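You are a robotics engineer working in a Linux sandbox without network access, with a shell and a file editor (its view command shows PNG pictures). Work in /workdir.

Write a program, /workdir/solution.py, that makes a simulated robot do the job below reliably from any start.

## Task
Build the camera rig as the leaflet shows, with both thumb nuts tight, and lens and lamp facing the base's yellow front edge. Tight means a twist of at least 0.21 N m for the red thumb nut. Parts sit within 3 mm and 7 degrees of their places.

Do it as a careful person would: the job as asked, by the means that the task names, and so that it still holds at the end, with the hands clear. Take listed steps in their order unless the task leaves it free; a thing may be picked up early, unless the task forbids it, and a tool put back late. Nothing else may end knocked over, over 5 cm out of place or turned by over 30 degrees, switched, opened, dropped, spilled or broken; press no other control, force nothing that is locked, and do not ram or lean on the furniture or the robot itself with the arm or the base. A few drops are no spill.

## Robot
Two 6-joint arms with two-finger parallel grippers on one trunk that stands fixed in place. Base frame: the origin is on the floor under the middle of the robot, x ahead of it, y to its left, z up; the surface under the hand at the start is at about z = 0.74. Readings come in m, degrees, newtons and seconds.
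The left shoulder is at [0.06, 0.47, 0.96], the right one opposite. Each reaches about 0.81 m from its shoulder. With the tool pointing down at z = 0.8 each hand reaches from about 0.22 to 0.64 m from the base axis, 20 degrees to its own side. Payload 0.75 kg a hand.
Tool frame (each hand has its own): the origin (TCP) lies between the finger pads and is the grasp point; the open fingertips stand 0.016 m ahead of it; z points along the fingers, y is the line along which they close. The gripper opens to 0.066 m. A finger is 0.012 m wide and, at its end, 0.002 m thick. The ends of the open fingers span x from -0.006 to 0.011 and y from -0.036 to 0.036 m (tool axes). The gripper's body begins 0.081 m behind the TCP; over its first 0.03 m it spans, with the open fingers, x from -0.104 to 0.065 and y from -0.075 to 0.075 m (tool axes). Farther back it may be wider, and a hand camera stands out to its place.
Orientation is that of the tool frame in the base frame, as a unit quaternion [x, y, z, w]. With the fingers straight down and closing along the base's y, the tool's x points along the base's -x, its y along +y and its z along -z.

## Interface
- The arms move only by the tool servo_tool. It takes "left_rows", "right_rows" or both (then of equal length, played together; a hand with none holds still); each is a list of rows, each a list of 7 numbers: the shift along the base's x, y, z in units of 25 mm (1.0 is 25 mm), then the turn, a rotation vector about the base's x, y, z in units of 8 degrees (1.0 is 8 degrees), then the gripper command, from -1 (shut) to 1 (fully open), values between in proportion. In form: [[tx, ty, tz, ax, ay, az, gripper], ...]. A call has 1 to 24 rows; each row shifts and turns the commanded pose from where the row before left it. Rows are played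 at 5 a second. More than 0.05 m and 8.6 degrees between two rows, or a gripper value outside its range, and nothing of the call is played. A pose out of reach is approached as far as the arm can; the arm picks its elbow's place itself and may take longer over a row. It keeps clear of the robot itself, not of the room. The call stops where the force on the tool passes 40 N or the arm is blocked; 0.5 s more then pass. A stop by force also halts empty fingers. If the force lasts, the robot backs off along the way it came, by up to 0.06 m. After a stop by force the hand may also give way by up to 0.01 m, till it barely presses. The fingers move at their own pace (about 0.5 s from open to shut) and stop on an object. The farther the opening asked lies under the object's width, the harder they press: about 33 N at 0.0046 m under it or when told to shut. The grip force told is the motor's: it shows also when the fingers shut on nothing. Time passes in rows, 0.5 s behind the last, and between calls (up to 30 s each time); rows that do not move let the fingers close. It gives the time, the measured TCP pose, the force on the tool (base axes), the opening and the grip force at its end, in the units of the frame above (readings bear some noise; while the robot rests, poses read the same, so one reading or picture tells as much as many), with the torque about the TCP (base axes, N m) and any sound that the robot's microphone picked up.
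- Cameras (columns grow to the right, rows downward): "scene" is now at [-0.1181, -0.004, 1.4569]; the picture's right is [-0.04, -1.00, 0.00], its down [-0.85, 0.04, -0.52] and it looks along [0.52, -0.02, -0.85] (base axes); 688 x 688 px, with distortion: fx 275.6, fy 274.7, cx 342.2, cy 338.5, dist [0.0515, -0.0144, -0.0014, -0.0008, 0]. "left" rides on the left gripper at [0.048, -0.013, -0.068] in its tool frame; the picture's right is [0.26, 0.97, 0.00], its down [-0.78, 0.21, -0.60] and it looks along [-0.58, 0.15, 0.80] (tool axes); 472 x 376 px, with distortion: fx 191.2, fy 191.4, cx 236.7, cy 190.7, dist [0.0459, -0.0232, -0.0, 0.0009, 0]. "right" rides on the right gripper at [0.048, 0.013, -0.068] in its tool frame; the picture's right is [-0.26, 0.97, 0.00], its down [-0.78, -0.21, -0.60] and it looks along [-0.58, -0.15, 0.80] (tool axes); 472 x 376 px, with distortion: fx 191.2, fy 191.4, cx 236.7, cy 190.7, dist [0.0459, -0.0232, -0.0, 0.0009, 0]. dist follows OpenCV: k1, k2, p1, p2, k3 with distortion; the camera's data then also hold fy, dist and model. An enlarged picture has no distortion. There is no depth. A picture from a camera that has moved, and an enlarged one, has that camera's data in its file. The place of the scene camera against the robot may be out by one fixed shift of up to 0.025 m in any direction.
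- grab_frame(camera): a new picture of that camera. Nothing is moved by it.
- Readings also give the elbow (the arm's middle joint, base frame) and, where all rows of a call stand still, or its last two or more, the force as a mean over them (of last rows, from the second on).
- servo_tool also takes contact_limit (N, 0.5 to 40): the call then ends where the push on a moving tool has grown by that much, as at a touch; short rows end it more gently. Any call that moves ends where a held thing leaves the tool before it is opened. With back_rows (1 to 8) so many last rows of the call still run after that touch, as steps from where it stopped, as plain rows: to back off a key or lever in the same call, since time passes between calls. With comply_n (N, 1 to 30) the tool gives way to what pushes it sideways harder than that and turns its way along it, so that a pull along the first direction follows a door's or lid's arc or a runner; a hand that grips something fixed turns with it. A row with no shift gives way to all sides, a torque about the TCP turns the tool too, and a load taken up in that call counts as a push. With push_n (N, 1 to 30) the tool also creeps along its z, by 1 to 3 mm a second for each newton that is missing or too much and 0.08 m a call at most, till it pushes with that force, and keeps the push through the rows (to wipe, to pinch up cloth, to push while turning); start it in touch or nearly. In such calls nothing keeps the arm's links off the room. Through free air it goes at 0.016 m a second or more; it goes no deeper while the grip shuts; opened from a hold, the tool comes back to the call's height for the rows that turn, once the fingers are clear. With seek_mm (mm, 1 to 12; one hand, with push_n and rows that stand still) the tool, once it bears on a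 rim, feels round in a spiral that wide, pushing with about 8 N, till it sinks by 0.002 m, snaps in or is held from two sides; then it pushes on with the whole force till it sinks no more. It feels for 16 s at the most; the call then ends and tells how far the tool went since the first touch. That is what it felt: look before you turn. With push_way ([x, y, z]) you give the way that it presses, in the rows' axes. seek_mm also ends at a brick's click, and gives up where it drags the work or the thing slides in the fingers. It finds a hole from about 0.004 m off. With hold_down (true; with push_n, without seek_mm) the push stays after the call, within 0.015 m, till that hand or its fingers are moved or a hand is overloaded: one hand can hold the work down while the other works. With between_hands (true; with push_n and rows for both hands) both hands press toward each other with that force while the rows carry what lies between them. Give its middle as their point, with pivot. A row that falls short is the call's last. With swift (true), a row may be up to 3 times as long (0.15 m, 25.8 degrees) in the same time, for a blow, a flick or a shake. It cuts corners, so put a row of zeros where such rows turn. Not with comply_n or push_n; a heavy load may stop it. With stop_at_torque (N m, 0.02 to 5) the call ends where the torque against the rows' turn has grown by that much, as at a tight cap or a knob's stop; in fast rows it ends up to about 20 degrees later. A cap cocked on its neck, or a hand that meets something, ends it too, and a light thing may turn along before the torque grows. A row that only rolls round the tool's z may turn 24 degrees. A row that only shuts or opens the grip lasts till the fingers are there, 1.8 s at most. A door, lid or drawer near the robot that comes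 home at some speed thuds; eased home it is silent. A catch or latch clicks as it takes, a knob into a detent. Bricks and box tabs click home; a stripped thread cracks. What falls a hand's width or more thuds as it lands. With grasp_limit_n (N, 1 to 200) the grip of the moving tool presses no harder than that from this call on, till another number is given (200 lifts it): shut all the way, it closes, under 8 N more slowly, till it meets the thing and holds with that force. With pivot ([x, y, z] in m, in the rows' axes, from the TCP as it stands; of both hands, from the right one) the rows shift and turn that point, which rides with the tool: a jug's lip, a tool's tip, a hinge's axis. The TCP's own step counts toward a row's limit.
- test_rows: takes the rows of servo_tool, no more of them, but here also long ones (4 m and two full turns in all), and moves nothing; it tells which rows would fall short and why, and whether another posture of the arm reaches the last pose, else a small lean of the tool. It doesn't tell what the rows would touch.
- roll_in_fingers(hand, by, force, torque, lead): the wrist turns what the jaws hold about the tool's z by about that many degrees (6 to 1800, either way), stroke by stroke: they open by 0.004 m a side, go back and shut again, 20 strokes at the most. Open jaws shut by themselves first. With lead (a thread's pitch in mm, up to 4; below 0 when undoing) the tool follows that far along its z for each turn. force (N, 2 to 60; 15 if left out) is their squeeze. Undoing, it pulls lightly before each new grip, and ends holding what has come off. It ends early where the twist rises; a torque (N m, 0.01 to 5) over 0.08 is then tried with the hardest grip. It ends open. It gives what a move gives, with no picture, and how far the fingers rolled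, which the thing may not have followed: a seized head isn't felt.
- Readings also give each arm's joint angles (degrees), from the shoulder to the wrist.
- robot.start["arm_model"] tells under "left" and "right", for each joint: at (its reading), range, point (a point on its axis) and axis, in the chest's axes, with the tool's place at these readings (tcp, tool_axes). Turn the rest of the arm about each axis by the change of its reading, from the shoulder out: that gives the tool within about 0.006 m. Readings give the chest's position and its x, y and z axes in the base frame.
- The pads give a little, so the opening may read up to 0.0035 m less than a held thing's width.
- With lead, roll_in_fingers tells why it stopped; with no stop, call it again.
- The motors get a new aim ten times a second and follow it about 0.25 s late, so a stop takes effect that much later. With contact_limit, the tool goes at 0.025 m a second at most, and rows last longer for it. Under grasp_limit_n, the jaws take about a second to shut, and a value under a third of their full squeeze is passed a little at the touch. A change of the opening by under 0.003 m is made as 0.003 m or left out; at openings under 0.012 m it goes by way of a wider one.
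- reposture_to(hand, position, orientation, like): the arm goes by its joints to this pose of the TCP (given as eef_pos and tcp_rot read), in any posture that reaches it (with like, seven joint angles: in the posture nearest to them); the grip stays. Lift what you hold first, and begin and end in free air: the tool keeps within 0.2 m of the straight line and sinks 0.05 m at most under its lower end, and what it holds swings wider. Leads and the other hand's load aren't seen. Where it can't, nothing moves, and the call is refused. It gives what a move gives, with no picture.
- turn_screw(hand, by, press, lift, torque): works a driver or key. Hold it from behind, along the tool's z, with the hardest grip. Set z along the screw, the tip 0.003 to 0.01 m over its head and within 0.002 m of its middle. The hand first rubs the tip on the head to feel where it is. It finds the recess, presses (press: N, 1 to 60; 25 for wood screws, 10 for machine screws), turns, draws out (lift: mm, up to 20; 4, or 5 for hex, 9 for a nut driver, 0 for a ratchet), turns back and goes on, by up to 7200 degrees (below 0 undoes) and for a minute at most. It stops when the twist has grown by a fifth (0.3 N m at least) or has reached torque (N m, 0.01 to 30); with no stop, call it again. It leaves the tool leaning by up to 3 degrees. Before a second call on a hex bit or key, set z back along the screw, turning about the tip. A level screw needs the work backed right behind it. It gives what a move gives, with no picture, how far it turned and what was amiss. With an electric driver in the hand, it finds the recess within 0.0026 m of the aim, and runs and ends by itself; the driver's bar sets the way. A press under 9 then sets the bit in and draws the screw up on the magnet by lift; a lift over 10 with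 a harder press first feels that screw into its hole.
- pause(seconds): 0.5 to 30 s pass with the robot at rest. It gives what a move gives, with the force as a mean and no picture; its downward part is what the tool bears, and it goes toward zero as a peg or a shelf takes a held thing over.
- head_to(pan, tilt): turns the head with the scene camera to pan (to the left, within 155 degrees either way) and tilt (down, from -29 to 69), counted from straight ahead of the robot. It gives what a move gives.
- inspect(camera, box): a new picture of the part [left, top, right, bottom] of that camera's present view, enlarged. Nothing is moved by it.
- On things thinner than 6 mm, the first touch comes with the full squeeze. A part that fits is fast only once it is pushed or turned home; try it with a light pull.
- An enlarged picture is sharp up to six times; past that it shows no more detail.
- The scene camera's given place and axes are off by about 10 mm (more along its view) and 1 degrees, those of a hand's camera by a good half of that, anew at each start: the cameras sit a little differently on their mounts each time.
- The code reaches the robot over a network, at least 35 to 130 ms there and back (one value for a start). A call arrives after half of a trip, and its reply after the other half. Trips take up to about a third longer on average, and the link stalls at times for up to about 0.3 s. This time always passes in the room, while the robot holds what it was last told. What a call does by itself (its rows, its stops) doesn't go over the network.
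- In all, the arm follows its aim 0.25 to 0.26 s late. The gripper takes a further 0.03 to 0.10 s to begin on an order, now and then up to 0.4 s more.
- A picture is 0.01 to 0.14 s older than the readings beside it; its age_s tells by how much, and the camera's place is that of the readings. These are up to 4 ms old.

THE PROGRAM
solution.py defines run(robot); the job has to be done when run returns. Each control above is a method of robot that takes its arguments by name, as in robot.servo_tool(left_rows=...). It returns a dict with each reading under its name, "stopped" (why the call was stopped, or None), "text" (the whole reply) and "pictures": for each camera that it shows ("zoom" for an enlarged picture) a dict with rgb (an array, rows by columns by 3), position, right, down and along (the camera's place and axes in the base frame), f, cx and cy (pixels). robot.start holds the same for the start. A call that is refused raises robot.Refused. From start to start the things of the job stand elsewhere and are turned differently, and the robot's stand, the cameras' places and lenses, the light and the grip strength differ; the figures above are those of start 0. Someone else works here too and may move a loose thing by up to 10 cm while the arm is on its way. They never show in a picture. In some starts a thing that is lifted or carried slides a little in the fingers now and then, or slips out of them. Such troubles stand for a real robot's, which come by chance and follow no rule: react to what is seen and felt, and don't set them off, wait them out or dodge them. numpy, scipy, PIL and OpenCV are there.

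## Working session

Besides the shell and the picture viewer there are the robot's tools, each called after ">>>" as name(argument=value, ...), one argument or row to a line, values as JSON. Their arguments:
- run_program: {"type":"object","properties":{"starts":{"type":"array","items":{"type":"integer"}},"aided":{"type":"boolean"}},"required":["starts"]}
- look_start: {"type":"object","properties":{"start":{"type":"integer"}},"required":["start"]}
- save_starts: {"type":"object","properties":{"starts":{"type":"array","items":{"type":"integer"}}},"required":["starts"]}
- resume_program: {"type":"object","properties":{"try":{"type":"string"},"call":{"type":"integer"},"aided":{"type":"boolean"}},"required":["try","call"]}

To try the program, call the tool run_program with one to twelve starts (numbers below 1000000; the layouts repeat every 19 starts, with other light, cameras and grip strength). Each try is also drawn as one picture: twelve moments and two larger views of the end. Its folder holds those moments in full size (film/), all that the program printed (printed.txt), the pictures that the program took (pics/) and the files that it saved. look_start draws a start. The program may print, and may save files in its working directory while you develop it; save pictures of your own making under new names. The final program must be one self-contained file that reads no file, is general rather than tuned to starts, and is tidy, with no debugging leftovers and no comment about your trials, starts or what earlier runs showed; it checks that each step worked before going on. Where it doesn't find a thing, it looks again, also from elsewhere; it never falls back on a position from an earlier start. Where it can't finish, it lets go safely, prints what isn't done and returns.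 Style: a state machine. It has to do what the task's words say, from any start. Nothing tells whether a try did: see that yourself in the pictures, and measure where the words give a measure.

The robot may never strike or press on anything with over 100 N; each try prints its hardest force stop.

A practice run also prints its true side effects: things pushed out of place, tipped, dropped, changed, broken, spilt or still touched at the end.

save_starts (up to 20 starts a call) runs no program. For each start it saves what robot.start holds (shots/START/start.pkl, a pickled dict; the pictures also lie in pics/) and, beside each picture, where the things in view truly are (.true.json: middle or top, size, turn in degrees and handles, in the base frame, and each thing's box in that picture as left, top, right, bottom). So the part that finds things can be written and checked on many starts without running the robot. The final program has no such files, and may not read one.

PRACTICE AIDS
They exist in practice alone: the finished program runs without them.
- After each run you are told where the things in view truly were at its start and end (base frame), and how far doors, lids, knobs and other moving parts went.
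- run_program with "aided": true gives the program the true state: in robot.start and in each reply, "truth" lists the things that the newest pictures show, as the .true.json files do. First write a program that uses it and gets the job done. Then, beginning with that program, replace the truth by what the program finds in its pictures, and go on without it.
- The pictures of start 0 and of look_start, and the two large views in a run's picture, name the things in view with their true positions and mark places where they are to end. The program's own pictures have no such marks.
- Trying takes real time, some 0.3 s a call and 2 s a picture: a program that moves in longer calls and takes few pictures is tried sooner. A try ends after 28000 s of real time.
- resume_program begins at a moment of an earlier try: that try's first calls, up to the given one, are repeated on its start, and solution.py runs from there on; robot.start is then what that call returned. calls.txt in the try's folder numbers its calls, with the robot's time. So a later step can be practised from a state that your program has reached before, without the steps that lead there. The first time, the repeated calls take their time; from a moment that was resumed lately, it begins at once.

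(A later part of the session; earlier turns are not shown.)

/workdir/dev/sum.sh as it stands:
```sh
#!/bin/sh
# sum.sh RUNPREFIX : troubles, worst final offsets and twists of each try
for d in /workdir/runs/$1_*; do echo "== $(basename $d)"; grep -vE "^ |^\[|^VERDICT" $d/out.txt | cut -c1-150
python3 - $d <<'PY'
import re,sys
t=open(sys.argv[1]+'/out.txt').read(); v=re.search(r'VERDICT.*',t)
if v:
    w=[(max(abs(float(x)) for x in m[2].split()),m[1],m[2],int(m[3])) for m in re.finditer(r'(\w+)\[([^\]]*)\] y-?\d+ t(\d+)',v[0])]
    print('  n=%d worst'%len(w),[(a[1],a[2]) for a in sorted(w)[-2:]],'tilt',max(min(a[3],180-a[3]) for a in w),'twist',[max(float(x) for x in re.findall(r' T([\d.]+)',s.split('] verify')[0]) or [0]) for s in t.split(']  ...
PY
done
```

```bash
cd /workdir && df -h . | tail -1 && du -sh runs && dev/sum.sh 032 | cut -c1-260 | head -120
```

```text
/dev/vda        252G   42G   41G  51% /
40G	runs
== 032_start100
The rig is built.
END t=1109 calls=788 cpu=98
  n=12 worst [('crad', '-1.2 0.4 0.0'), ('wind', '-1.4 1.7 -1.0')] tilt 0 twist [0.41, 0.42]
== 032_start101
The rig is built.
END t=1129 calls=796 cpu=109
  n=12 worst [('wind', '-2.0 0.9 -1.0'), ('crad', '-2.1 0.9 0.0')] tilt 0 twist [0.43, 0.4]
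== 032_start102
the right arm was stopped: stopped in row 18 (right hand): the held thing left the tool; the commanded pose is now the measured one
The rig is built.
END t=1250 calls=842 cpu=124
  n=12 worst [('micr', '-0.8 3.5 -0.5'), ('wind', '-0.8 3.5 -1.0')] tilt 0 twist [0.39, 0.4]
== 032_start103
the base is not where it should be
the post does not go in
The rig is built.
END t=1245 calls=897 cpu=124
  n=12 worst [('micr', '-0.1 2.1 -0.5'), ('wind', '-0.2 3.1 -1.0')] tilt 0 twist [0.45, 0.41]
== 032_start104
the bar is not where it should be
the left arm was stopped: stopped in row 1 (left hand): the held thing left the tool; the commanded pose is now the measured one
the left arm was stopped: stopped in row 8 (left hand): the held thing left the tool; the commanded pose is now the measured one
the nut lies otherwise than it seemed
The rig is built.
END t=1402 calls=940 cpu=300
  n=12 worst [('crad', '-1.8 0.2 0.0'), ('came', '-2.0 0.2 -0.3')] tilt 0 twist [0.4, 0.43]
== 032_start105
the battery is not where it should be
The rig is built.
END t=1175 calls=805 cpu=109
  n=12 worst [('batt', '-0.9 0.6 0.0'), ('wind', '0.1 0.0 -1.0')] tilt 0 twist [0.43, 0.4]
== 032_start106
The rig is built.
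END t=1061 calls=719 cpu=94
  n=12 worst [('lamp', '-1.4 1.1 0.0'), ('filt', '-1.5 1.6 0.0')] tilt 0 twist [0.42, 0.45]
== 032_start107
The rig is built.
END t=1166 calls=841 cpu=105
  n=12 worst [('came', '-2.2 1.1 -0.3'), ('wind', '-1.8 3.0 -1.0')] tilt 0 twist [0.47, 0.4]
== 032_start108
The rig is built.
END t=1058 calls=746 cpu=103
  n=12 worst [('post', '0.0 -1.3 -0.5'), ('filt', '1.4 0.1 0.0')] tilt 0 twist [0.48, 0.39]
== 032_start109
the right arm was stopped: stopped in row 7 (right hand): the held thing left the tool; the commanded pose is now the measured one
The rig is built.
END t=1183 calls=838 cpu=114
  n=12 worst [('micr', '0.2 0.9 -0.5'), ('wind', '0.4 2.3 -1.0')] tilt 0 twist [0.42, 0.42]
== 032_start110
the left arm was stopped: stopped in row 12 (left hand): the held thing left the tool; the commanded pose is now the measured one
the left arm was stopped: stopped in row 8 (left hand): the held thing left the tool; the commanded pose is now the measured one
The rig is built.
END t=1219 calls=874 cpu=114
  n=12 worst [('wind', '0.0 2.3 -1.0'), ('filt', '-2.0 3.0 0.0')] tilt 0 twist [0.47, 0.4]
== 032_start111
The rig is built.
END t=1094 calls=768 cpu=118
  n=12 worst [('came', '-1.8 1.0 -0.3'), ('wind', '-1.7 1.8 -1.0')] tilt 0 twist [0.37, 0.41]
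```

```bash
cd /workdir && cat dev/sum.sh && cat dev/h_log.py && ls dev && ls runs | tr '\n' ' '
```

```text
#!/bin/sh
# sum.sh RUNPREFIX : troubles, worst final offsets and twists of each try
for d in /workdir/runs/$1_*; do echo "== $(basename $d)"; grep -vE "^ |^\[|^VERDICT" $d/out.txt | cut -c1-150
python3 - $d <<'PY'
import re,sys
t=open(sys.argv[1]+'/out.txt').read(); v=re.search(r'VERDICT.*',t)
if v:
    w=[(max(abs(float(x)) for x in m[2].split()),m[1],m[2],int(m[3])) for m in re.finditer(r'(\w+)\[([^\]]*)\] y-?\d+ t(\d+)',v[0])]
    print('  n=%d worst'%len(w),[(a[1],a[2]) for a in sorted(w)[-2:]],'tilt',max(min(a[3],180-a[3]) for a in w),'twist',[max(float(x) for x in re.findall(r' T([\d.]+)',s.split('] verify')[0]) or [0]) for s in t.split('] tighten')[1:]])
PY
done


import pickle,sys,time,os,traceback,io,builtins
np.set_printoptions(precision=1,suppress=True,linewidth=170,sign=' ')
U=np.r_[[1000]*3,[1/DEG]*3]
_NAMES={'base':'camera rig base','post':'square post','bar':'blue cross bar','cradle':'camera cradle','camera':'small camera','lamp':'small video lamp','filter':'amber lamp filter','microphone':'stick microphone','windscreen':'yellow windscreen','battery':'green battery pack','nut':'red thumb nut'}
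def _v(a,p=1): return '['+' '.join(('%.*f'%(p,x)).replace('-0.0','0.0') for x in np.ravel(a))+']'
def _overlay(o,gamma=0.7):
    im=(255*(o.view.rgb/255.)**gamma).astype('uint8')
    for p,a in zip(o.pixels,o.agreement()):
        cv2.circle(im,tuple((p*16).astype(int).tolist()),14,(0,255,0) if a>0.4 else (255,0,255),-1,cv2.LINE_AA,4)
    return im
class Spy:
    def __init__(s,robot): s._r=robot; s.start=robot.start; s.t=0; s.n=0; s.last=None; s.truth=[]; s.shift=0
    def __getattr__(s,k):
        if k=='Refused': return s._r.Refused
        f=getattr(s._r,k)
        def g(**kw):
            s.n+=1; r=f(**kw); s.t=r.get('time_s',s.t)
            if 'left_width' in r: s.last=r
            if k=='grab_frame' and r.get('truth'): s.truth=r['truth']
            odd=[l for l in r.get('text','').split('\n') if any(w in l.lower() for w in('sound','heard','thud','click','crack'))]
            if r.get('stopped') or odd: print('   !!',k,r.get('stopped'),odd)
            more=[l[:260] for l in r.get('text','').split('\n') if l and not l.startswith(('left_','right_','chest','head','time','stopped')) and 'joints allow' not in l]
            if k in('servo_tool','reposture_to') and more and not odd: print('   >>',more)
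            return r
        return g
def _glob(): return {k:v for k,v in globals().items() if isinstance(v,(type,Kind,Shape,Body))}|{'F%d%d'%(s,i):FINGERS[s][i] for s in(-1,1) for i in(0,1)}
def dump(obj,path,spy):
    ids={id(v):k for k,v in _glob().items() if not isinstance(v,type) or v.__module__==__name__}; ids[id(spy)]='robot'
    class P(pickle.Pickler):
        def persistent_id(s,o):
            if isinstance(o,View): return ('view',cv2.imencode('.png',o.rgb)[1].tobytes(),o.camera,o.f,*o.middle)
            return ids.get(id(o))
    P(open(path,'wb')).dump(obj)
def undump(path,spy):
    G=_glob(); G['robot']=spy
    class Q(pickle.Unpickler):
        def persistent_load(s,k):
            if isinstance(k,tuple): return View(k[2],cv2.imdecode(np.frombuffer(k[1],'uint8'),1),*k[3:])
            return G[k]
    return Q(open(path,'rb')).load()
def true_of(spy,part,shift=0):
    c=[t for t in spy.truth if t['name']==_NAMES.get(part.name)]
    return min(c,key=lambda t:norm(np.array(t['centre'])-part.centre-shift)) if c else None
def true_error(spy,job,part):
    b=job.bench.base; tb=true_of(spy,b)
    if tb: spy.shift=np.array(tb['centre'])-b.centre
    sh=getattr(spy,'shift',0); t=true_of(spy,part,sh)
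    return '' if t is None else ' E%s t%d'%(_v((part.centre+sh-t['centre'])/MM,0),t['tilt'])
def instrument(robot,verbose=True):
    sys.stdout=open('out.txt','w',buffering=1); os.makedirs('looks',exist_ok=True); os.makedirs('ck',exist_ok=True)
    spy=Spy(robot); count=[0]; resume=open('/workdir/dev/resume.txt').read().split() if os.path.exists('/workdir/dev/resume.txt') else []
    first=None
    if resume and robot.start['time_s']>1:
        job,first=undump('/workdir/runs/%s/ck/%s.pkl'%tuple(resume),spy); spy.n=int(resume[1]); first=getattr(Job,first).__name__
        for p,f in zip(job.bench.parts,Bench({}).parts): p.seat=pose(f.seat[:3,3],p.seat[:3,:3]); p.depth=f.depth
        spy.start=pickle.load(open('/workdir/shots/0/start.pkl','rb')); fresh=Job(spy)
        for o,f in [(job,fresh),(job.bench,fresh.bench)]+list(zip(job.bench.parts,fresh.bench.parts))+[(job.arms[k],fresh.arms[k]) for k in SIDES]:
            for k,v in f.__dict__.items(): o.__dict__.setdefault(k,v)
    else: job=Job(spy)
    reg=Sight.register
    def register(self,arm,views,part=None,*a,**k):
        h0=arm.hand.pose; p0=None if part is None else part.local.copy(); n=count[0]; count[0]+=1
        maps=job.cameras.maps; job.cameras.maps=None; ch=job.bench.chart; job.bench.chart=None
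        dump((job,arm,views,part,a,k,spy.truth),'looks/%03d.pkl'%n,spy); job.cameras.maps=maps; job.bench.chart=ch
        fit=reg(self,arm,views,part,*a,**k)
        if not fit: print('  L%d nothing in view'%n); return fit
        ims=[_overlay(o) for o in fit]; ims=[m if m.shape[0]==376 else cv2.resize(m,(376,376),interpolation=cv2.INTER_AREA) for m in ims]
        cv2.imwrite('looks/%03d.jpg'%n,np.hstack(ims)[:,:,::-1])
        d=difference(arm.hand.pose,h0)*U
        s='  L%d ag%.2f h%.1f/%.1f'%(n,np.concatenate([[0]]+[o.agreement() for o in fit]).mean(),norm(d[:3]),norm(d[3:]))
        if part is not None:
            d=difference(part.local,p0)*U
            s+=' s%.2f f%.2f d%.1f/%.1f'%(support(fit,part),firmness(fit,part),norm(d[:3]),norm(d[3:]))
            m=job.move
            if part.carrier and part.carrier.found and norm(part.astray()[:3])<0.07: d=part.astray()*U; s+=' off%s/%.1f'%(_v(d[:3]),norm(d[3:]))
            s+=true_error(spy,job,part)
        print(s); return fit
    Sight.register=register
    def wrapm(name):
        f=getattr(Arm,name)
        def g(self,goal,*a,**k):
            n0=spy.n; r=f(self,goal,*a,**k)
            if verbose and not (name=='slide' and depth[0]) and n0!=spy.n:
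                m=self.miss(goal,PAD if self.held is None else self.held.local[:3,3])*U
                print('   %s%s %s/%.1f'%(name,spy.n-n0 if name=='settle' else '',_v(m[:3]),norm(m[3:]))+(' F%s'%_v(spy.last[self.side+'_wrist_force'],0) if k.get('touching') else ''))
            return r
        def h(self,goal,*a,**k):
            if name=='settle': depth[0]+=1
            try: return g(self,goal,*a,**k)
            finally:
                if name=='settle': depth[0]-=1
        setattr(Arm,name,h)
    depth=[0]; wrapm('slide'); wrapm('settle')
    dp=Arm.dip
    def dip(self,p,drop):
        a=carry(self.hand.pose,p); dp(self,p,drop); print('   dip %.1f went%s F%s'%(drop/MM,_v((carry(self.hand.pose,p)-a)/MM),_v(spy.last[self.side+'_wrist_force'],0))+(' off%s'%_v(job.move.part.astray()[:3]/MM) if job.move.spot is None else ''))
    Arm.dip=dip
    sf=Arm.set_fingers
    def set_fingers(self,o,*a,**k):
        sf(self,o,*a,**k)
        if o<self.width or o==0: print('   grip %.1f %.0fN'%(self.width/MM,spy.last[self.side+'_finger_force']))
    Arm.set_fingers=set_fingers
    pl=Arm.play; LOG=open('plays.txt','w',buffering=1)
    def play(self,aims,**k):
        pl(self,aims,**k); r=spy.last; LOG.write(' '.join('%.5f'%x for x in np.r_[self.side=='left',self.aim,self.q,r[self.side+'_wrist_force'],r[self.side+'_wrist_torque']])+'\n')
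    Arm.play=play
    pr=Arm.press
    def press(self,f,p):
        h=self.hand.pose; pr(self,f,p)
        if f: print('   press %d moved%s F%s'%(f,_v(difference(self.hand.pose,h)[:3]/MM),_v(spy.last[self.side+'_wrist_force'],0)))
    Arm.press=press
    ro=Arm.roll
    def roll(self,a,**k):
        small=abs(a-self.aim[5])<3*DEG; ro(self,a,**k)
        if small or k: print('   roll %.1f T%.2f w%.1f'%(self.q[5]/DEG,self.twist,self.width/MM))
    Arm.roll=roll
    rc=Sight.recapture
    def recapture(self,views,part,c,e):
        T=part.pose; t=time.process_time(); n=len(part.rivals); rc(self,views,part,c,e); print('  recapture %s rivals %d+%d moved %.1f (%.1fs)'%(part.name,n,c,part.kind.apart(part.pose,T)/MM,time.process_time()-t))
    Sight.recapture=recapture
    sv=Sight.survey; ns=[0]
    def survey(self,*a,**k):
        B=self.bench; old={p:(p.pose if p.found else None) for p in [B.base]+B.trays+B.parts}; t=time.process_time(); got=[]; tl=self.tiles
        def tiles():
            got.extend(tl()); self.tiles=tl; del self.tiles
            maps=job.cameras.maps; job.cameras.maps=None; dump((job,got,spy.truth),'looks/S%d.pkl'%ns[0],spy); job.cameras.maps=maps; return got
        self.tiles=tiles
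        try: sv(self,*a,**k)
        finally:
            cv2.imwrite('looks/S%d.jpg'%ns[0],np.hstack([_overlay(Outline(v,B.things,B.scene,4).match(3))[80:620] for v in got])[:,:,::-1])
            s=''
            for p,T in old.items():
                if not p.found: s+=' NO %s'%p.name
                elif not p.seated and p.parent is None:
                    if T is not None and p.kind.apart(p.pose,T)>5*MM: s+=' %s moved %.0f'%(p.name,p.kind.apart(p.pose,T)/MM)
                    if p.rivals: s+=' %s+%d'%(p.name,len(p.rivals))
            print(' survey S%d%s (%.0fs)'%(ns[0],s,time.process_time()-t)); ns[0]+=1
    Sight.survey=survey
    db=Sight.doubtful
    def doubtful(self):
        ft=self._fit_things
        def f(*a):
            fit=ft(*a); del self._fit_things; cv2.imwrite('looks/final.jpg',_overlay(fit.outlines[0])[:,:,::-1]); cv2.imwrite('looks/final_raw.jpg',fit.outlines[0].view.rgb[:,:,::-1])
            print(' final '+' '.join('%s %.2f/%.1f/%.0f'%(p.name[:3],firmness(fit.outlines,p),norm(p.astray()[:3])/MM,norm(p.astray()[3:])/DEG) for p in self.bench.parts if p.seated)); return fit
        self._fit_things=f; return db(self)
    Sight.doubtful=doubtful
    st=Job.step
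    def step(self,state):
        m=self.move; d=''; name=state.__name__
        if name in CKPT: dump((job,name),'ck/%d.pkl'%spy.n,spy)
        if m is not None and name in('pick','drag'):
            H0=m.grip; f_=lambda H:'%d%s'%(angle_between(H[:3,2],-UP)/DEG,'^' if H[2,0]>0.1 else '')
            d='%s %s w%d c%.1f %s'%(m.part.name,m.arm.side,m.width/MM,m.cost,f_(H0))+('' if name=='drag' else '>'+f_(m.goal@inv(m.hold))+('' if m.spot is None else ' via %s'%_v(m.spot[:3,3]*100,0)))
        print('[%.0f #%d] %s %s'%(spy.t,spy.n,name,d))
        return st(self,state)
    Job.step=step
    return spy,job,getattr(job,first or 'prepare')
CKPT=('choose','tighten','insert','recover','check','carry')
def verdict(spy,job):
    spy.grab_frame(camera='scene'); B=job.bench; tb=true_of(spy,B.base)
    if not tb: return
    T=pose(np.array(tb['centre'])-[0,0,.015],rot_z(tb['yaw']*DEG)); out=[]
    for p in B.parts:
        c=carry(T@p.seat_on(B.base),p.shape.centre); ts=[t for t in spy.truth if t['name']==_NAMES[p.name]]
        if ts and p.seated:
            t=min(ts,key=lambda t:norm(t['centre']-c)); out.append('%s%s y%d t%d'%(p.name[:4],_v((t['centre']-c)@T[:3,:3]/MM),wrap((t['yaw']-tb['yaw'])*DEG)/DEG,t['tilt']))
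    print('VERDICT base',tb['centre'],tb['yaw'],'|',' | '.join(out))
def run(robot):
    spy,job,state=instrument(robot)
    try: main(spy,job,state)
    except Exception: print(traceback.format_exc()[-2500:])
    verdict(spy,job)
    print('END t=%.0f calls=%d cpu=%.0f'%(spy.t,spy.n,time.process_time()))
def main(spy,job,state):
    while state: state=job.step(state)
an1.py
an2.py
an_rep.py
basic.py
brief.sh
cache
cams11.pkl
cams9.pkl
drops.sh
err1.py
fing.py
h_col2.py
h_collect.py
h_drop.py
h_e1.py
h_e2.py
h_log.py
h_rep.py
h_x.py
jobs.py
lib.py
looks.py
meas.pkl
meas1.py
meas2.py
mont.py
params.py
plot.py
reg.sh
sets.py
show.py
showm.py
sim.sh
sum.sh
t1.py
t_cover.py
t_cr.py
t_drop.py
t_dropv.py
t_fall.py
t_find.py
t_firm.py
t_first.py
t_grasp.py
t_hand.py
t_height.py
t_k.py
t_look.py
t_opt.py
t_opt2.py
t_parts.py
t_plan.py
t_plays.py
t_recap.py
t_reg.py
t_reg2.py
t_seat.py
t_seat2.py
t_seek.py
t_shape.py
t_show.py
t_sim.py
t_slips.py
t_str.py
t_survey.py
002_start0 003_start0 003_start1 003_start2 003_start3 004_start1 004_start2 005_start11 005_start9 006_start2 007_start2 008_start0 008_start3 009_start11 009_start9 010_start20 010_start21 010_start22 010_start25 010_start26 010_start27 010_start29 010_start31 010_start33 010_start34 010_start35 010_start37 011_start26 011_start31 012_start26 012_start31 013_start31 014_start31 015_start31 016_start31 017_start22 017_start26 018_start38 018_start39 019_start42 019_start43 019_start47 019_start49 019_start51 019_start55 020_start57 020_start58 020_start59 021_start57 022_start57 023_start60 023_start61 023_start62 023_start63 024_start64 024_start65 024_start66 024_start67 024_start68 024_start69 026_start70 026_start71 026_start72 026_start73 027_start74 027_start75 027_start76 027_start77 028_start78 028_start79 028_start80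 028_start81 028_start82 028_start83 028_start84 028_start85 029_start86 029_start87 029_start88 029_start89 029_start90 029_start91 030_start92 030_start93 030_start94 030_start95 030_start96 030_start97 030_start98 030_start99 031_start95 032_start100 032_start101 032_start102 032_start103 032_start104 032_start105 032_start106 032_start107 032_start108 032_start109 032_start110 032_start111 
```

```bash
cd /workdir && cat src/00_head.py src/20_parts.py
```

```text
"""Builds the camera rig of the leaflet with two soft arms.

The program keeps a model of the table and fits it to the cameras' pictures by the parts' edges.
Each part is found, gripped, lined up over its seat by sight, set in and checked. A state machine
(class Job) takes the leaflet's steps in order and goes back to looking whenever a check fails.
"""
import collections
import contextlib
import functools
import itertools

import cv2
import numpy as np
from numpy.lib.stride_tricks import sliding_window_view
from scipy import ndimage
from scipy.spatial import ConvexHull
from scipy.spatial.transform import Rotation

cv2.setNumThreads(1)

MM = 0.001
DEG = np.pi / 180
TABLE_Z = 0.74
UP = np.array([0.0, 0.0, 1.0])
SIDES = ("left", "right")


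# ---------------------------------------------------------------- poses

def rot_about(axis, angle):
    i, j = (axis + 1) % 3, (axis + 2) % 3
    R = np.zeros(np.shape(angle) + (3, 3))
    R[..., axis, axis] = 1
    R[..., i, i] = R[..., j, j] = np.cos(angle)
    R[..., j, i] = np.sin(angle)
    R[..., i, j] = -R[..., j, i]
    return R


rot_x, rot_y, rot_z = (functools.partial(rot_about, axis) for axis in range(3))


def rot_exp(w):
    return cv2.Rodrigues(np.asarray(w, float))[0]


def rot_log(R):
    return Rotation.from_matrix(R).as_rotvec()


def pose(p=(0, 0, 0), R=np.eye(3)):
    """A 4 x 4 pose, or a stack of them."""
    T = np.zeros(np.broadcast_shapes(np.shape(p)[:-1], R.shape[:-2]) + (4, 4))
    T[..., :3, 3], T[..., :3, :3], T[..., 3, 3] = p, R, 1
    return T


inv = np.linalg.inv


def carry(T, points):
    return np.asarray(points) @ T[:3, :3].T + T[:3, 3]


def shifted(T, by):
    return pose(T[..., :3, 3] + by, T[..., :3, :3])


def nudged(T, d):
    """T shifted by d[:3] and turned about its own origin by d[3:], both in the outer axes."""
    return pose(T[:3, 3] + d[:3], rot_exp(d[3:]) @ T[:3, :3])


def difference(T, origin):
    """The d for which nudged(origin, d) is T."""
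    return np.r_[T[:3, 3] - origin[:3, 3], rot_log(T[:3, :3] @ origin[:3, :3].T)]


def norm(v):
    return np.sqrt(np.sum(np.square(v), axis=-1))


def unit(v):
    v = np.asarray(v, float)
    return v / (norm(v)[..., None] + 1e-12)


def dot(a, b):
    return np.sum(a * b, axis=-1)


def wrap(a):
    return (a + np.pi) % (2 * np.pi) - np.pi


def angle_between(a, b):
    return np.arccos(np.clip(dot(unit(a), unit(b)), -1, 1))


def turn_onto(a, b):
    """The smallest rotation that takes direction a to direction b."""
    axis = np.cross(unit(a), unit(b))
    if norm(axis) < 1e-9:
        axis = np.cross(a, [0.6, 0.8, 0.1])
    return rot_exp(unit(axis) * angle_between(a, b))


# ---------------------------------------------------------------- the kit

class Kind:
    """A sort of part. Its origin is at its foot, x runs along its width and its front faces -y.

    turns tells in how many headings it looks the same, flips whether it also does so upside down.
    Each grip is (axis, width, point, cost): the fingers close along that axis on that point, in mm.
    A tray may have holes for it: slots tells where they are, and sunk how deep it stands in them.
    """

    def __init__(self, name, paint, shape, turns=1, flips=False, grips=(), sunk=0, slots=()):
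        self.name, self.paint, self.shape, self.grips, self.sunk = name, paint, shape, grips, sunk * MM
        self.slots = [pose(np.array([x, y, 20 - sunk]) * MM) for x, y in slots]
        self.turns, self.large = turns, paint in (SLATE, GREY)
        self.round = turns > 4
        twins = pose(R=rot_z(np.arange(turns) * 2 * np.pi / turns))
        flip = pose((0, 0, shape.high[2]), rot_x(np.pi))
        self.twins = np.r_[twins, twins @ flip] if flips else twins
        self.skin = shape.skin(max(5 * MM, shape.radius / 14))

    def apart(self, T, other):
        """How far the part's corners lie from where they would in the other pose, at the most."""
        corners = self.shape.corners
        twins = other @ self.twins
        return norm(corners @ np.swapaxes(twins[:, :3, :3], 1, 2) + twins[:, None, :3, 3] - carry(T, corners)).max(axis=1).min()

    def stance(self, up):
        """The pose in which it touches a level floor with this direction of its own pointing up."""
        R = turn_onto(up, UP)
        return pose(np.r_[-(R @ self.shape.centre)[:2], -(self.shape.corners @ R[2]).min()], R)

    def rests(self):
        """The poses in which it may lie on a level floor: with the turn after which each repeats, and the lean that tips it."""
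        corners, cells = self.shape.corners, np.stack(np.meshgrid(*np.linspace(self.shape.low, self.shape.high, 42)[1:-1].T), axis=-1).reshape(-1, 3)
        weight, faces = cells[self.shape.distance(cells) < 0].mean(axis=0), ConvexHull(corners).equations
        rests, ups = [], []
        for up in -faces[np.argsort(faces[:, :3] @ weight + faces[:, 3])[::-1], :3]:
            turned = (corners - weight) @ turn_onto(up, UP).T
            feet = turned[turned[:, 2] < turned[:, 2].min() + 0.3 * MM, :2]
            same = self.twins[:, :3, :3] @ up
            margin = (feet @ circle(2, 360).T).max(axis=0).min()
            if margin > 0.2 * MM and all(angle_between(same, other).min() > 14 * DEG for other in ups):
                ups.append(up)
                rests.append((self.stance(up), 2 * np.pi / np.sum(same @ up > 0.999), np.arctan2(margin, -turned[:, 2].min())))
        return rests


def lamp_shape():
    rails = [block((3.4, 8.2, 47.7), (s * 27.3, -8.9, 20), BLACK, 0.4) for s in (-1, 1)]
    lips = [block((7, 2.5, 47.7), (s * 25.5, -11.75, 20), BLACK, 0.4) for s in (-1, 1)]
    return Shape(block((12, 12, 12), (0, 0, 0), METAL, 0.7), block((22, 20, 8), (0, 0, 12), BLACK, 1),
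                 block((58.2, 16, 50), (0, 3.2, 20), BLACK, 2.1), block((58, 8.2, 4), (0, -8.9, 20), BLACK, 0.4),
                 block((42, 0.2, 42), (0, -4.9, 24.7), LEDS), *rails, *lips)


def windscreen_shape():
    bow = np.radians([0, 25, 47, 68, 90])
    profile = [(3.7 * (1 - np.cos(a)), 32 - 7.4 * (1 - np.sin(a))) for a in bow]
    profile += [(42 - 12 * (1 - np.cos(a)), 32 - 24 * (1 - np.sin(a))) for a in bow[::-1]]
    return Shape(rod(profile, (0, 0, 0), YELLOW, corners=24), socket(17, 28, 1, (0, 0, 0), YELLOW, R=rot_x(np.pi)))


X, Y, Z = range(3)
POST_HOLES = [(-62, 30, 30), (62, 30, 30)]
BAR_HOLES = [(-114, 0, 14), (0, 0, 14), (114, 0, 14)]

BASE = Kind("base", SLATE, Shape(
    block((230, 130, 30), (0, 0, 0), SLATE, 2.5), block((200, 5.2, 0.2), (0, -59.3, 30), YELLOW),
    socket((71.2, 39.4), 9, 1.7, (0, -32.2, 30), SLATE), *[socket((21.2, 21.2), 20, 1.5, at, SLATE) for at in POST_HOLES]),
    grips=[(Y, 13.4, (x, -58.3, z), z - 26.5) for x in (-20, 0, 20) for z in (26.5, 27.5)]
    + [(axis, width, (s * x, y, z), (z - 24) / 3) for axis, width, x, y in ((Y, 24.5, 62, 52.7), (X, 42.5, 93.7, 30))
       for s in (-1, 1) for z in (24, 27)])
TRAY = Kind("tray", GREY, Shape(block((230, 270, 20), (0, 0, 0), GREY, 3)), 2)
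BATTERY = Kind("battery", GREEN, Shape(block((70, 38, 24), (0, 0, 0), GREEN, 2.2)), 2, True,
               [(Y, 38, (0, 0, 15.5), 0), (Y, 38, (0, 0, 17.5), 0.4), (Y, 38, (0, 0, 19.5), 1), (Z, 24, (0, 5, 12), 1.5)])
POST = Kind("post", METAL, Shape(
    block((20, 20, 85), (0, 0, 0), METAL, 0.9), rod([(85, 7.8), (108, 7.8), (109, 6)], (0, 0, 0), METAL, corners=16)), 4, False,
    [(Y, 20, (0, 0, 56), 0), (Y, 20, (0, 0, 68), 0.5), (Y, 20, (0, 0, 42), 0.5)], 16, [(0, 90), (70, 90)])
BAR = Kind("bar", BLUE, Shape(
    block((260, 28, 14), (0, 0, 0), BLUE, 0.5), *[socket((13, 13), 14, 0.2, at, BLUE, True) for at in BAR_HOLES],
    *[socket(9.3, 14, 0.2, (x, 0, 14), BLUE, True) for x in (-62, 62)]), 2, True,
    [(Y, 28, (0, 0, 6.8), 0), (Y, 28, (0, 0, 8.5), 0.4), (Z, 14, (0, 0, 7), 2)])
NUT = Kind("nut", RED, Shape(
    rod([(0, 18.5), (5, 18.5)], (0, 0, 0), RED), rod([(5, 27.8), (13.7, 27.8), (15, 25.5)], (0, 0, 0), RED, corners=8),
    socket(8.5, 15, 0.1, (0, 0, 15), RED, True)), 8, False,
    [(Y, 26.4, (2.5, 0, 7.5), 0)])
LAMP = Kind("lamp", BLACK, lamp_shape(), 1, False,
            [(Y, 16, (0, 3.2, 48), 0), (Y, 16, (0, 3.2, 58), 0.6), (X, 58, (0, 3, 46), 1.5), (X, 58, (0, 3, 58), 2)], 12, [(0, 11)])
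CRADLE = Kind("cradle", BLACK, Shape(
    block((12, 12, 12), (0, 0, 0), METAL, 0.7), block((24, 22, 12), (0, 0, 12), BLACK, 1.2),
    block((66, 38, 14), (0, 0, 24), BLACK, 0.6), socket((57.2, 29.2), 9, 1.2, (0, 0, 38), BLACK)), 2, False,
    [(Y, 38, (0, 0, 29), 0), (Y, 38, (0, 0, 31.5), 0.2), (Y, 4.4, (0, 16.8, 35), 1.5), (Z, 14, (0, 17, 31), 1.5), (Z, 14, (26, 17, 31), 2)]
    + [(X, 4.3, (30.85, y, 35), 0.8) for y in (-7, 0, 7)] + [(X, 24, (0, 7, 15), 0.8), (Y, 22, (0, 0, 16), 1), (X, 12, (0, 0, 6), 1.5)],
    12, [(-65, 90.5)])
MIC = Kind("microphone", BLACK, Shape(
    rod([(0, 10.5), (0.75, 12), (12, 12)], (0, 0, 0), METAL, corners=16), rod([(12, 22), (52, 22)], (0, 0, 0), BLACK),
    rod([(52, 16), (77, 16), (79, 12)], (0, 0, 0), METAL, corners=16)), 24, False,
    [(Y, 22, (0, 0, 32), 0), (Y, 22, (0, 0, 42), 0.4)], 12, [(70, 90)])
FILTER = Kind("filter", AMBER, Shape(block((50, 4, 62), (0, 0, 0), AMBER, 1)), 2, True,
              [(Y, 4, (0, 0, 53), 0), (Y, 4, (0, 0, 56), 0.4), (X, 50, (0, 0, 53), 1), (X, 50, (0, 4.2, 54), 1.5), (X, 50, (0, 4.2, 31), 2)]
              + [(Z, 62, (x, 4.2, 31), 3) for x in (0, 15)], 16, [(65, 10)])
CAMERA = Kind("camera", WHITE, Shape(
    block((56, 28, 45), (0, 0, 0), WHITE, 1.3), rod([(0, 26), (8.3, 26)], (8, -14, 28), BLACK, rot_x(np.pi / 2)),
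    rod([(0, 8), (1.6, 8)], (-16, 0, 45), RED, corners=16)), 1, False,
    [(X, 56, (0, 0, 22), 0), (X, 56, (0, 0, 31), 0.4), (Y, 28, (-18, 0, 25), 0.5), (Y, 28, (-18, 0, 33), 0.9), (Z, 45, (5, 0, 22.5), 2)])
WINDSCREEN = Kind("windscreen", YELLOW, windscreen_shape(), 24, False, [(Y, 32, (0, 0, 16), 0), (Y, 32, (0, 0, 24), 0.4)])
```

```bash
cd /workdir && for d in runs/032_* runs/030_*; do echo "$(basename $d) $(grep VERDICT $d/out.txt | sed 's/ y-\?[0-9]* t[0-9]*//g; s/VERDICT base//; s/ | / /g')"; done | cut -c1-330
```

```text
032_start100  [0.359, -0.054, 0.755] -46.0 batt[-0.9 1.1 0.0] post[0.0 -0.7 -0.5] post[-0.3 -0.6 -0.5] bar[-1.2 0.4 0.0] nut[0.0 -0.7 -0.5] nut[-0.3 -0.6 -0.5] lamp[-1.1 0.0 0.0] crad[-1.2 0.4 0.0] micr[-0.7 1.0 -0.5] filt[-0.3 0.5 0.0] came[-1.2 0.3 -0.3] wind[-1.4 1.7 -1.0]
032_start101  [0.298, -0.066, 0.755] -92.0 batt[-0.9 0.1 0.0] post[-0.1 -0.1 -0.5] post[0.0 0.2 -0.5] bar[-1.0 0.0 0.0] nut[-0.1 -0.1 -0.5] nut[0.0 0.2 -0.5] lamp[-1.1 -0.1 0.0] crad[-2.1 0.9 0.0] micr[-2.0 1.9 -0.5] filt[-0.9 0.7 0.0] came[-1.9 0.1 -0.3] wind[-2.0 0.9 -1.0]
032_start102  [0.331, 0.001, 0.755] -106.0 batt[-0.4 0.9 0.0] post[-0.7 -0.1 -0.5] post[-0.2 1.2 -0.5] bar[-0.6 1.0 0.0] nut[-0.7 -0.1 -0.5] nut[-0.2 1.2 -0.5] lamp[-0.3 -0.5 0.0] crad[-0.6 1.0 0.0] micr[-0.8 3.5 -0.5] filt[-0.3 -1.0 0.0] came[-1.1 -0.2 -0.3] wind[-0.8 3.5 -1.0]
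032_start103  [0.32, 0.056, 0.755] -97.0 batt[-0.2 0.9 0.0] post[0.8 0.8 -0.5] post[0.8 -0.1 -0.5] bar[0.3 0.3 0.0] nut[0.8 0.8 -0.5] nut[0.8 -0.1 -0.5] lamp[-0.3 -0.8 0.0] crad[-0.7 0.1 0.0] micr[-0.1 2.1 -0.5] filt[0.4 0.0 0.0] came[-0.1 -0.7 -0.3] wind[-0.2 3.1 -1.0]
032_start104  [0.347, 0.03, 0.755] -101.0 batt[0.2 -0.4 0.0] post[0.2 -0.2 -0.5] post[0.3 0.5 -0.5] bar[-0.6 -0.6 0.0] nut[0.2 -0.2 -0.5] nut[0.3 0.5 -0.5] lamp[-1.7 0.4 0.0] crad[-1.8 0.2 0.0] micr[-1.7 0.0 -0.5] filt[-1.6 1.1 0.0] came[-2.0 0.2 -0.3] wind[-1.7 0.0 -1.0]
032_start105  [0.356, -0.073, 0.755] -33.0 batt[-0.9 0.6 0.0] post[0.5 0.4 -0.5] post[0.8 0.0 -0.5] bar[-0.2 -0.3 0.0] nut[0.5 0.4 -0.5] nut[0.8 0.0 -0.5] lamp[0.4 0.8 0.0] crad[-0.7 0.5 0.0] micr[0.1 0.0 -0.5] filt[0.3 0.4 0.0] came[-0.2 0.2 -0.3] wind[0.1 0.0 -1.0]
032_start106  [0.362, 0.079, 0.755] -161.0 batt[-0.3 0.6 0.0] post[-0.6 0.0 -0.5] post[-1.0 -0.2 -0.5] bar[-1.3 0.1 0.0] nut[-0.6 0.0 -0.5] nut[-1.0 -0.2 -0.5] lamp[-1.4 1.1 0.0] crad[-1.3 0.1 0.0] micr[-0.8 0.8 -0.5] filt[-1.5 1.6 0.0] came[-0.7 -0.2 -0.3] wind[-0.8 0.8 -1.0]
032_start107  [0.317, 0.055, 0.755] -99.0 batt[1.1 0.0 0.0] post[-0.4 -0.4 -0.5] post[0.1 0.1 -0.5] bar[-0.9 1.2 0.0] nut[-0.4 -0.4 -0.5] nut[0.1 0.1 -0.5] lamp[-1.0 0.3 0.0] crad[-1.9 1.1 0.0] micr[-1.6 2.0 -0.5] filt[-0.9 0.0 0.0] came[-2.2 1.1 -0.3] wind[-1.8 3.0 -1.0]
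032_start108  [0.306, 0.027, 0.755] -97.0 batt[0.1 -1.0 0.0] post[0.0 -1.3 -0.5] post[-0.2 -0.2 -0.5] bar[0.3 0.3 0.0] nut[0.0 -1.3 -0.5] nut[-0.2 -0.2 -0.5] lamp[0.7 -0.7 0.0] crad[0.3 0.3 0.0] micr[1.0 1.3 -0.5] filt[1.4 0.1 0.0] came[-0.2 0.3 -0.3] wind[0.1 1.1 -1.0]
032_start109  [0.339, -0.071, 0.755] -38.0 batt[0.2 -0.6 0.0] post[0.2 0.4 -0.5] post[0.8 0.0 -0.5] bar[-0.6 0.0 0.0] nut[0.2 0.4 -0.5] nut[0.8 0.0 -0.5] lamp[0.0 -0.1 0.0] crad[-0.6 0.0 0.0] micr[0.2 0.9 -0.5] filt[0.5 -0.5 0.0] came[-0.3 0.5 -0.3] wind[0.4 2.3 -1.0]
032_start110  [0.355, 0.077, 0.755] -174.0 batt[-0.3 1.1 0.0] post[-0.2 -0.3 -0.5] post[0.5 0.6 -0.5] bar[-0.7 1.2 0.0] nut[-0.2 -0.3 -0.5] nut[0.5 0.6 -0.5] lamp[-1.4 2.1 0.0] crad[-0.7 1.2 0.0] micr[-1.1 1.4 -0.5] filt[-2.0 3.0 0.0] came[-0.3 0.3 -0.3] wind[0.0 2.3 -1.0]
032_start111  [0.312, -0.024, 0.755] -72.0 batt[-0.7 0.9 0.0] post[0.1 -0.4 -0.5] post[0.1 -0.8 -0.5] bar[-0.5 0.7 0.0] nut[0.1 -0.4 -0.5] nut[0.1 -0.8 -0.5] lamp[-1.3 1.0 0.0] crad[-1.5 1.0 0.0] micr[-0.7 1.5 -0.5] filt[-0.3 1.2 0.0] came[-1.8 1.0 -0.3] wind[-1.7 1.8 -1.0]
030_start92  [0.316, -0.033, 0.755] -104.0 batt[-1.0 -1.0 0.0] post[-1.0 -0.4 -0.5] post[-0.4 -0.2 -0.5] bar[-1.4 0.6 0.0] nut[-1.0 -0.4 -0.5] nut[-0.4 -0.2 -0.5] lamp[-1.7 0.8 0.0] crad[-1.4 0.6 0.0] micr[-1.0 0.2 -0.5] filt[-2.2 1.3 0.0] came[-2.4 0.3 -0.3] wind[-1.0 0.2 -1.0]
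030_start93  [0.331, -0.036, 0.755] -54.0 batt[-0.7 0.6 0.0] post[-0.7 -0.5 -0.5] post[-0.8 -0.3 -0.5] bar[-1.9 -0.2 0.0] nut[-0.7 -0.5 -0.5] nut[-0.8 -0.3 -0.5] lamp[-1.7 0.5 0.0] crad[-1.3 0.6 0.0] micr[-2.3 1.3 -0.5] filt[-2.8 0.7 0.0] came[-1.4 1.1 -0.3] wind[-2.3 1.3 -1.0]
030_start94  [0.342, -0.07, 0.755] -89.0 batt[-0.6 0.2 0.0] post[-0.5 0.1 -0.5] post[-0.5 -0.1 -0.5] bar[-1.5 1.0 0.0] nut[-0.5 0.1 -0.5] nut[-0.5 -0.1 -0.5] lamp[-0.5 -0.1 0.0] crad[-0.5 1.0 0.0] micr[-1.4 2.0 -0.5] filt[-0.6 -0.3 0.0] came[0.5 1.1 -0.3] wind[-1.4 2.0 -1.0]
030_start95  [0.365, -0.005, 0.755] 157.0 batt[-1.2 -0.9 0.0] post[0.3 0.3 -0.5] post[0.3 -0.3 -0.5] bar[1.4 -0.1 0.0] nut[0.3 0.3 -0.5] nut[0.3 -0.3 -0.5] lamp[0.8 2.1 0.0] crad[0.1 0.5 0.0] micr[0.3 0.1 -0.5] filt[1.3 2.6 0.0] came[-0.6 1.1 -0.3] wind[0.3 0.1 -1.0]
030_start96  [0.338, -0.055, 0.755] -20.0 batt[-0.1 0.2 0.0] post[0.1 -0.4 -0.5] post[0.1 1.1 -0.5] bar[0.4 1.0 0.0] nut[0.1 -0.4 -0.5] nut[0.1 1.1 -0.5] lamp[0.3 -0.3 0.0] crad[0.4 1.0 0.0] micr[0.6 3.2 -0.5] filt[0.4 0.2 0.0] came[0.8 1.1 -0.3] wind[0.6 3.2 -1.0]
030_start97  [0.328, 0.038, 0.755] -109.0 batt[-0.3 -0.7 0.0] post[0.0 -0.6 -0.5] post[0.6 0.0 -0.5] bar[0.3 -0.3 0.0] nut[0.0 -0.6 -0.5] nut[0.6 0.0 -0.5] lamp[-0.4 -0.8 0.0] crad[0.3 -0.3 0.0] micr[-0.1 1.8 -0.5] filt[-1.3 -0.7 0.0] came[-0.2 -0.6 -0.3] wind[-0.1 1.8 -1.0]
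030_start98  [0.356, 0.025, 0.755] -95.0 batt[-0.3 1.1 0.0] post[0.1 0.7 -0.5] post[0.6 0.6 -0.5] bar[0.4 0.1 0.0] nut[0.1 0.7 -0.5] nut[0.6 0.6 -0.5] lamp[1.0 0.2 0.0] crad[0.3 1.1 0.0] micr[0.7 1.1 -0.5] filt[0.6 -0.1 0.0] came[0.7 0.3 -0.3] wind[0.6 2.1 -1.0]
030_start99  [0.374, 0.082, 0.755] -142.0 batt[-1.0 0.0 0.0] post[0.6 0.2 -0.5] post[0.6 -0.2 -0.5] bar[0.4 1.4 0.0] nut[0.6 0.2 -0.5] nut[0.6 -0.2 -0.5] lamp[0.4 2.5 0.0] crad[0.4 1.4 0.0] micr[-0.2 0.4 -0.5] filt[0.5 2.9 0.0] came[0.9 1.3 -0.3] wind[0.6 -0.3 -1.0]
```

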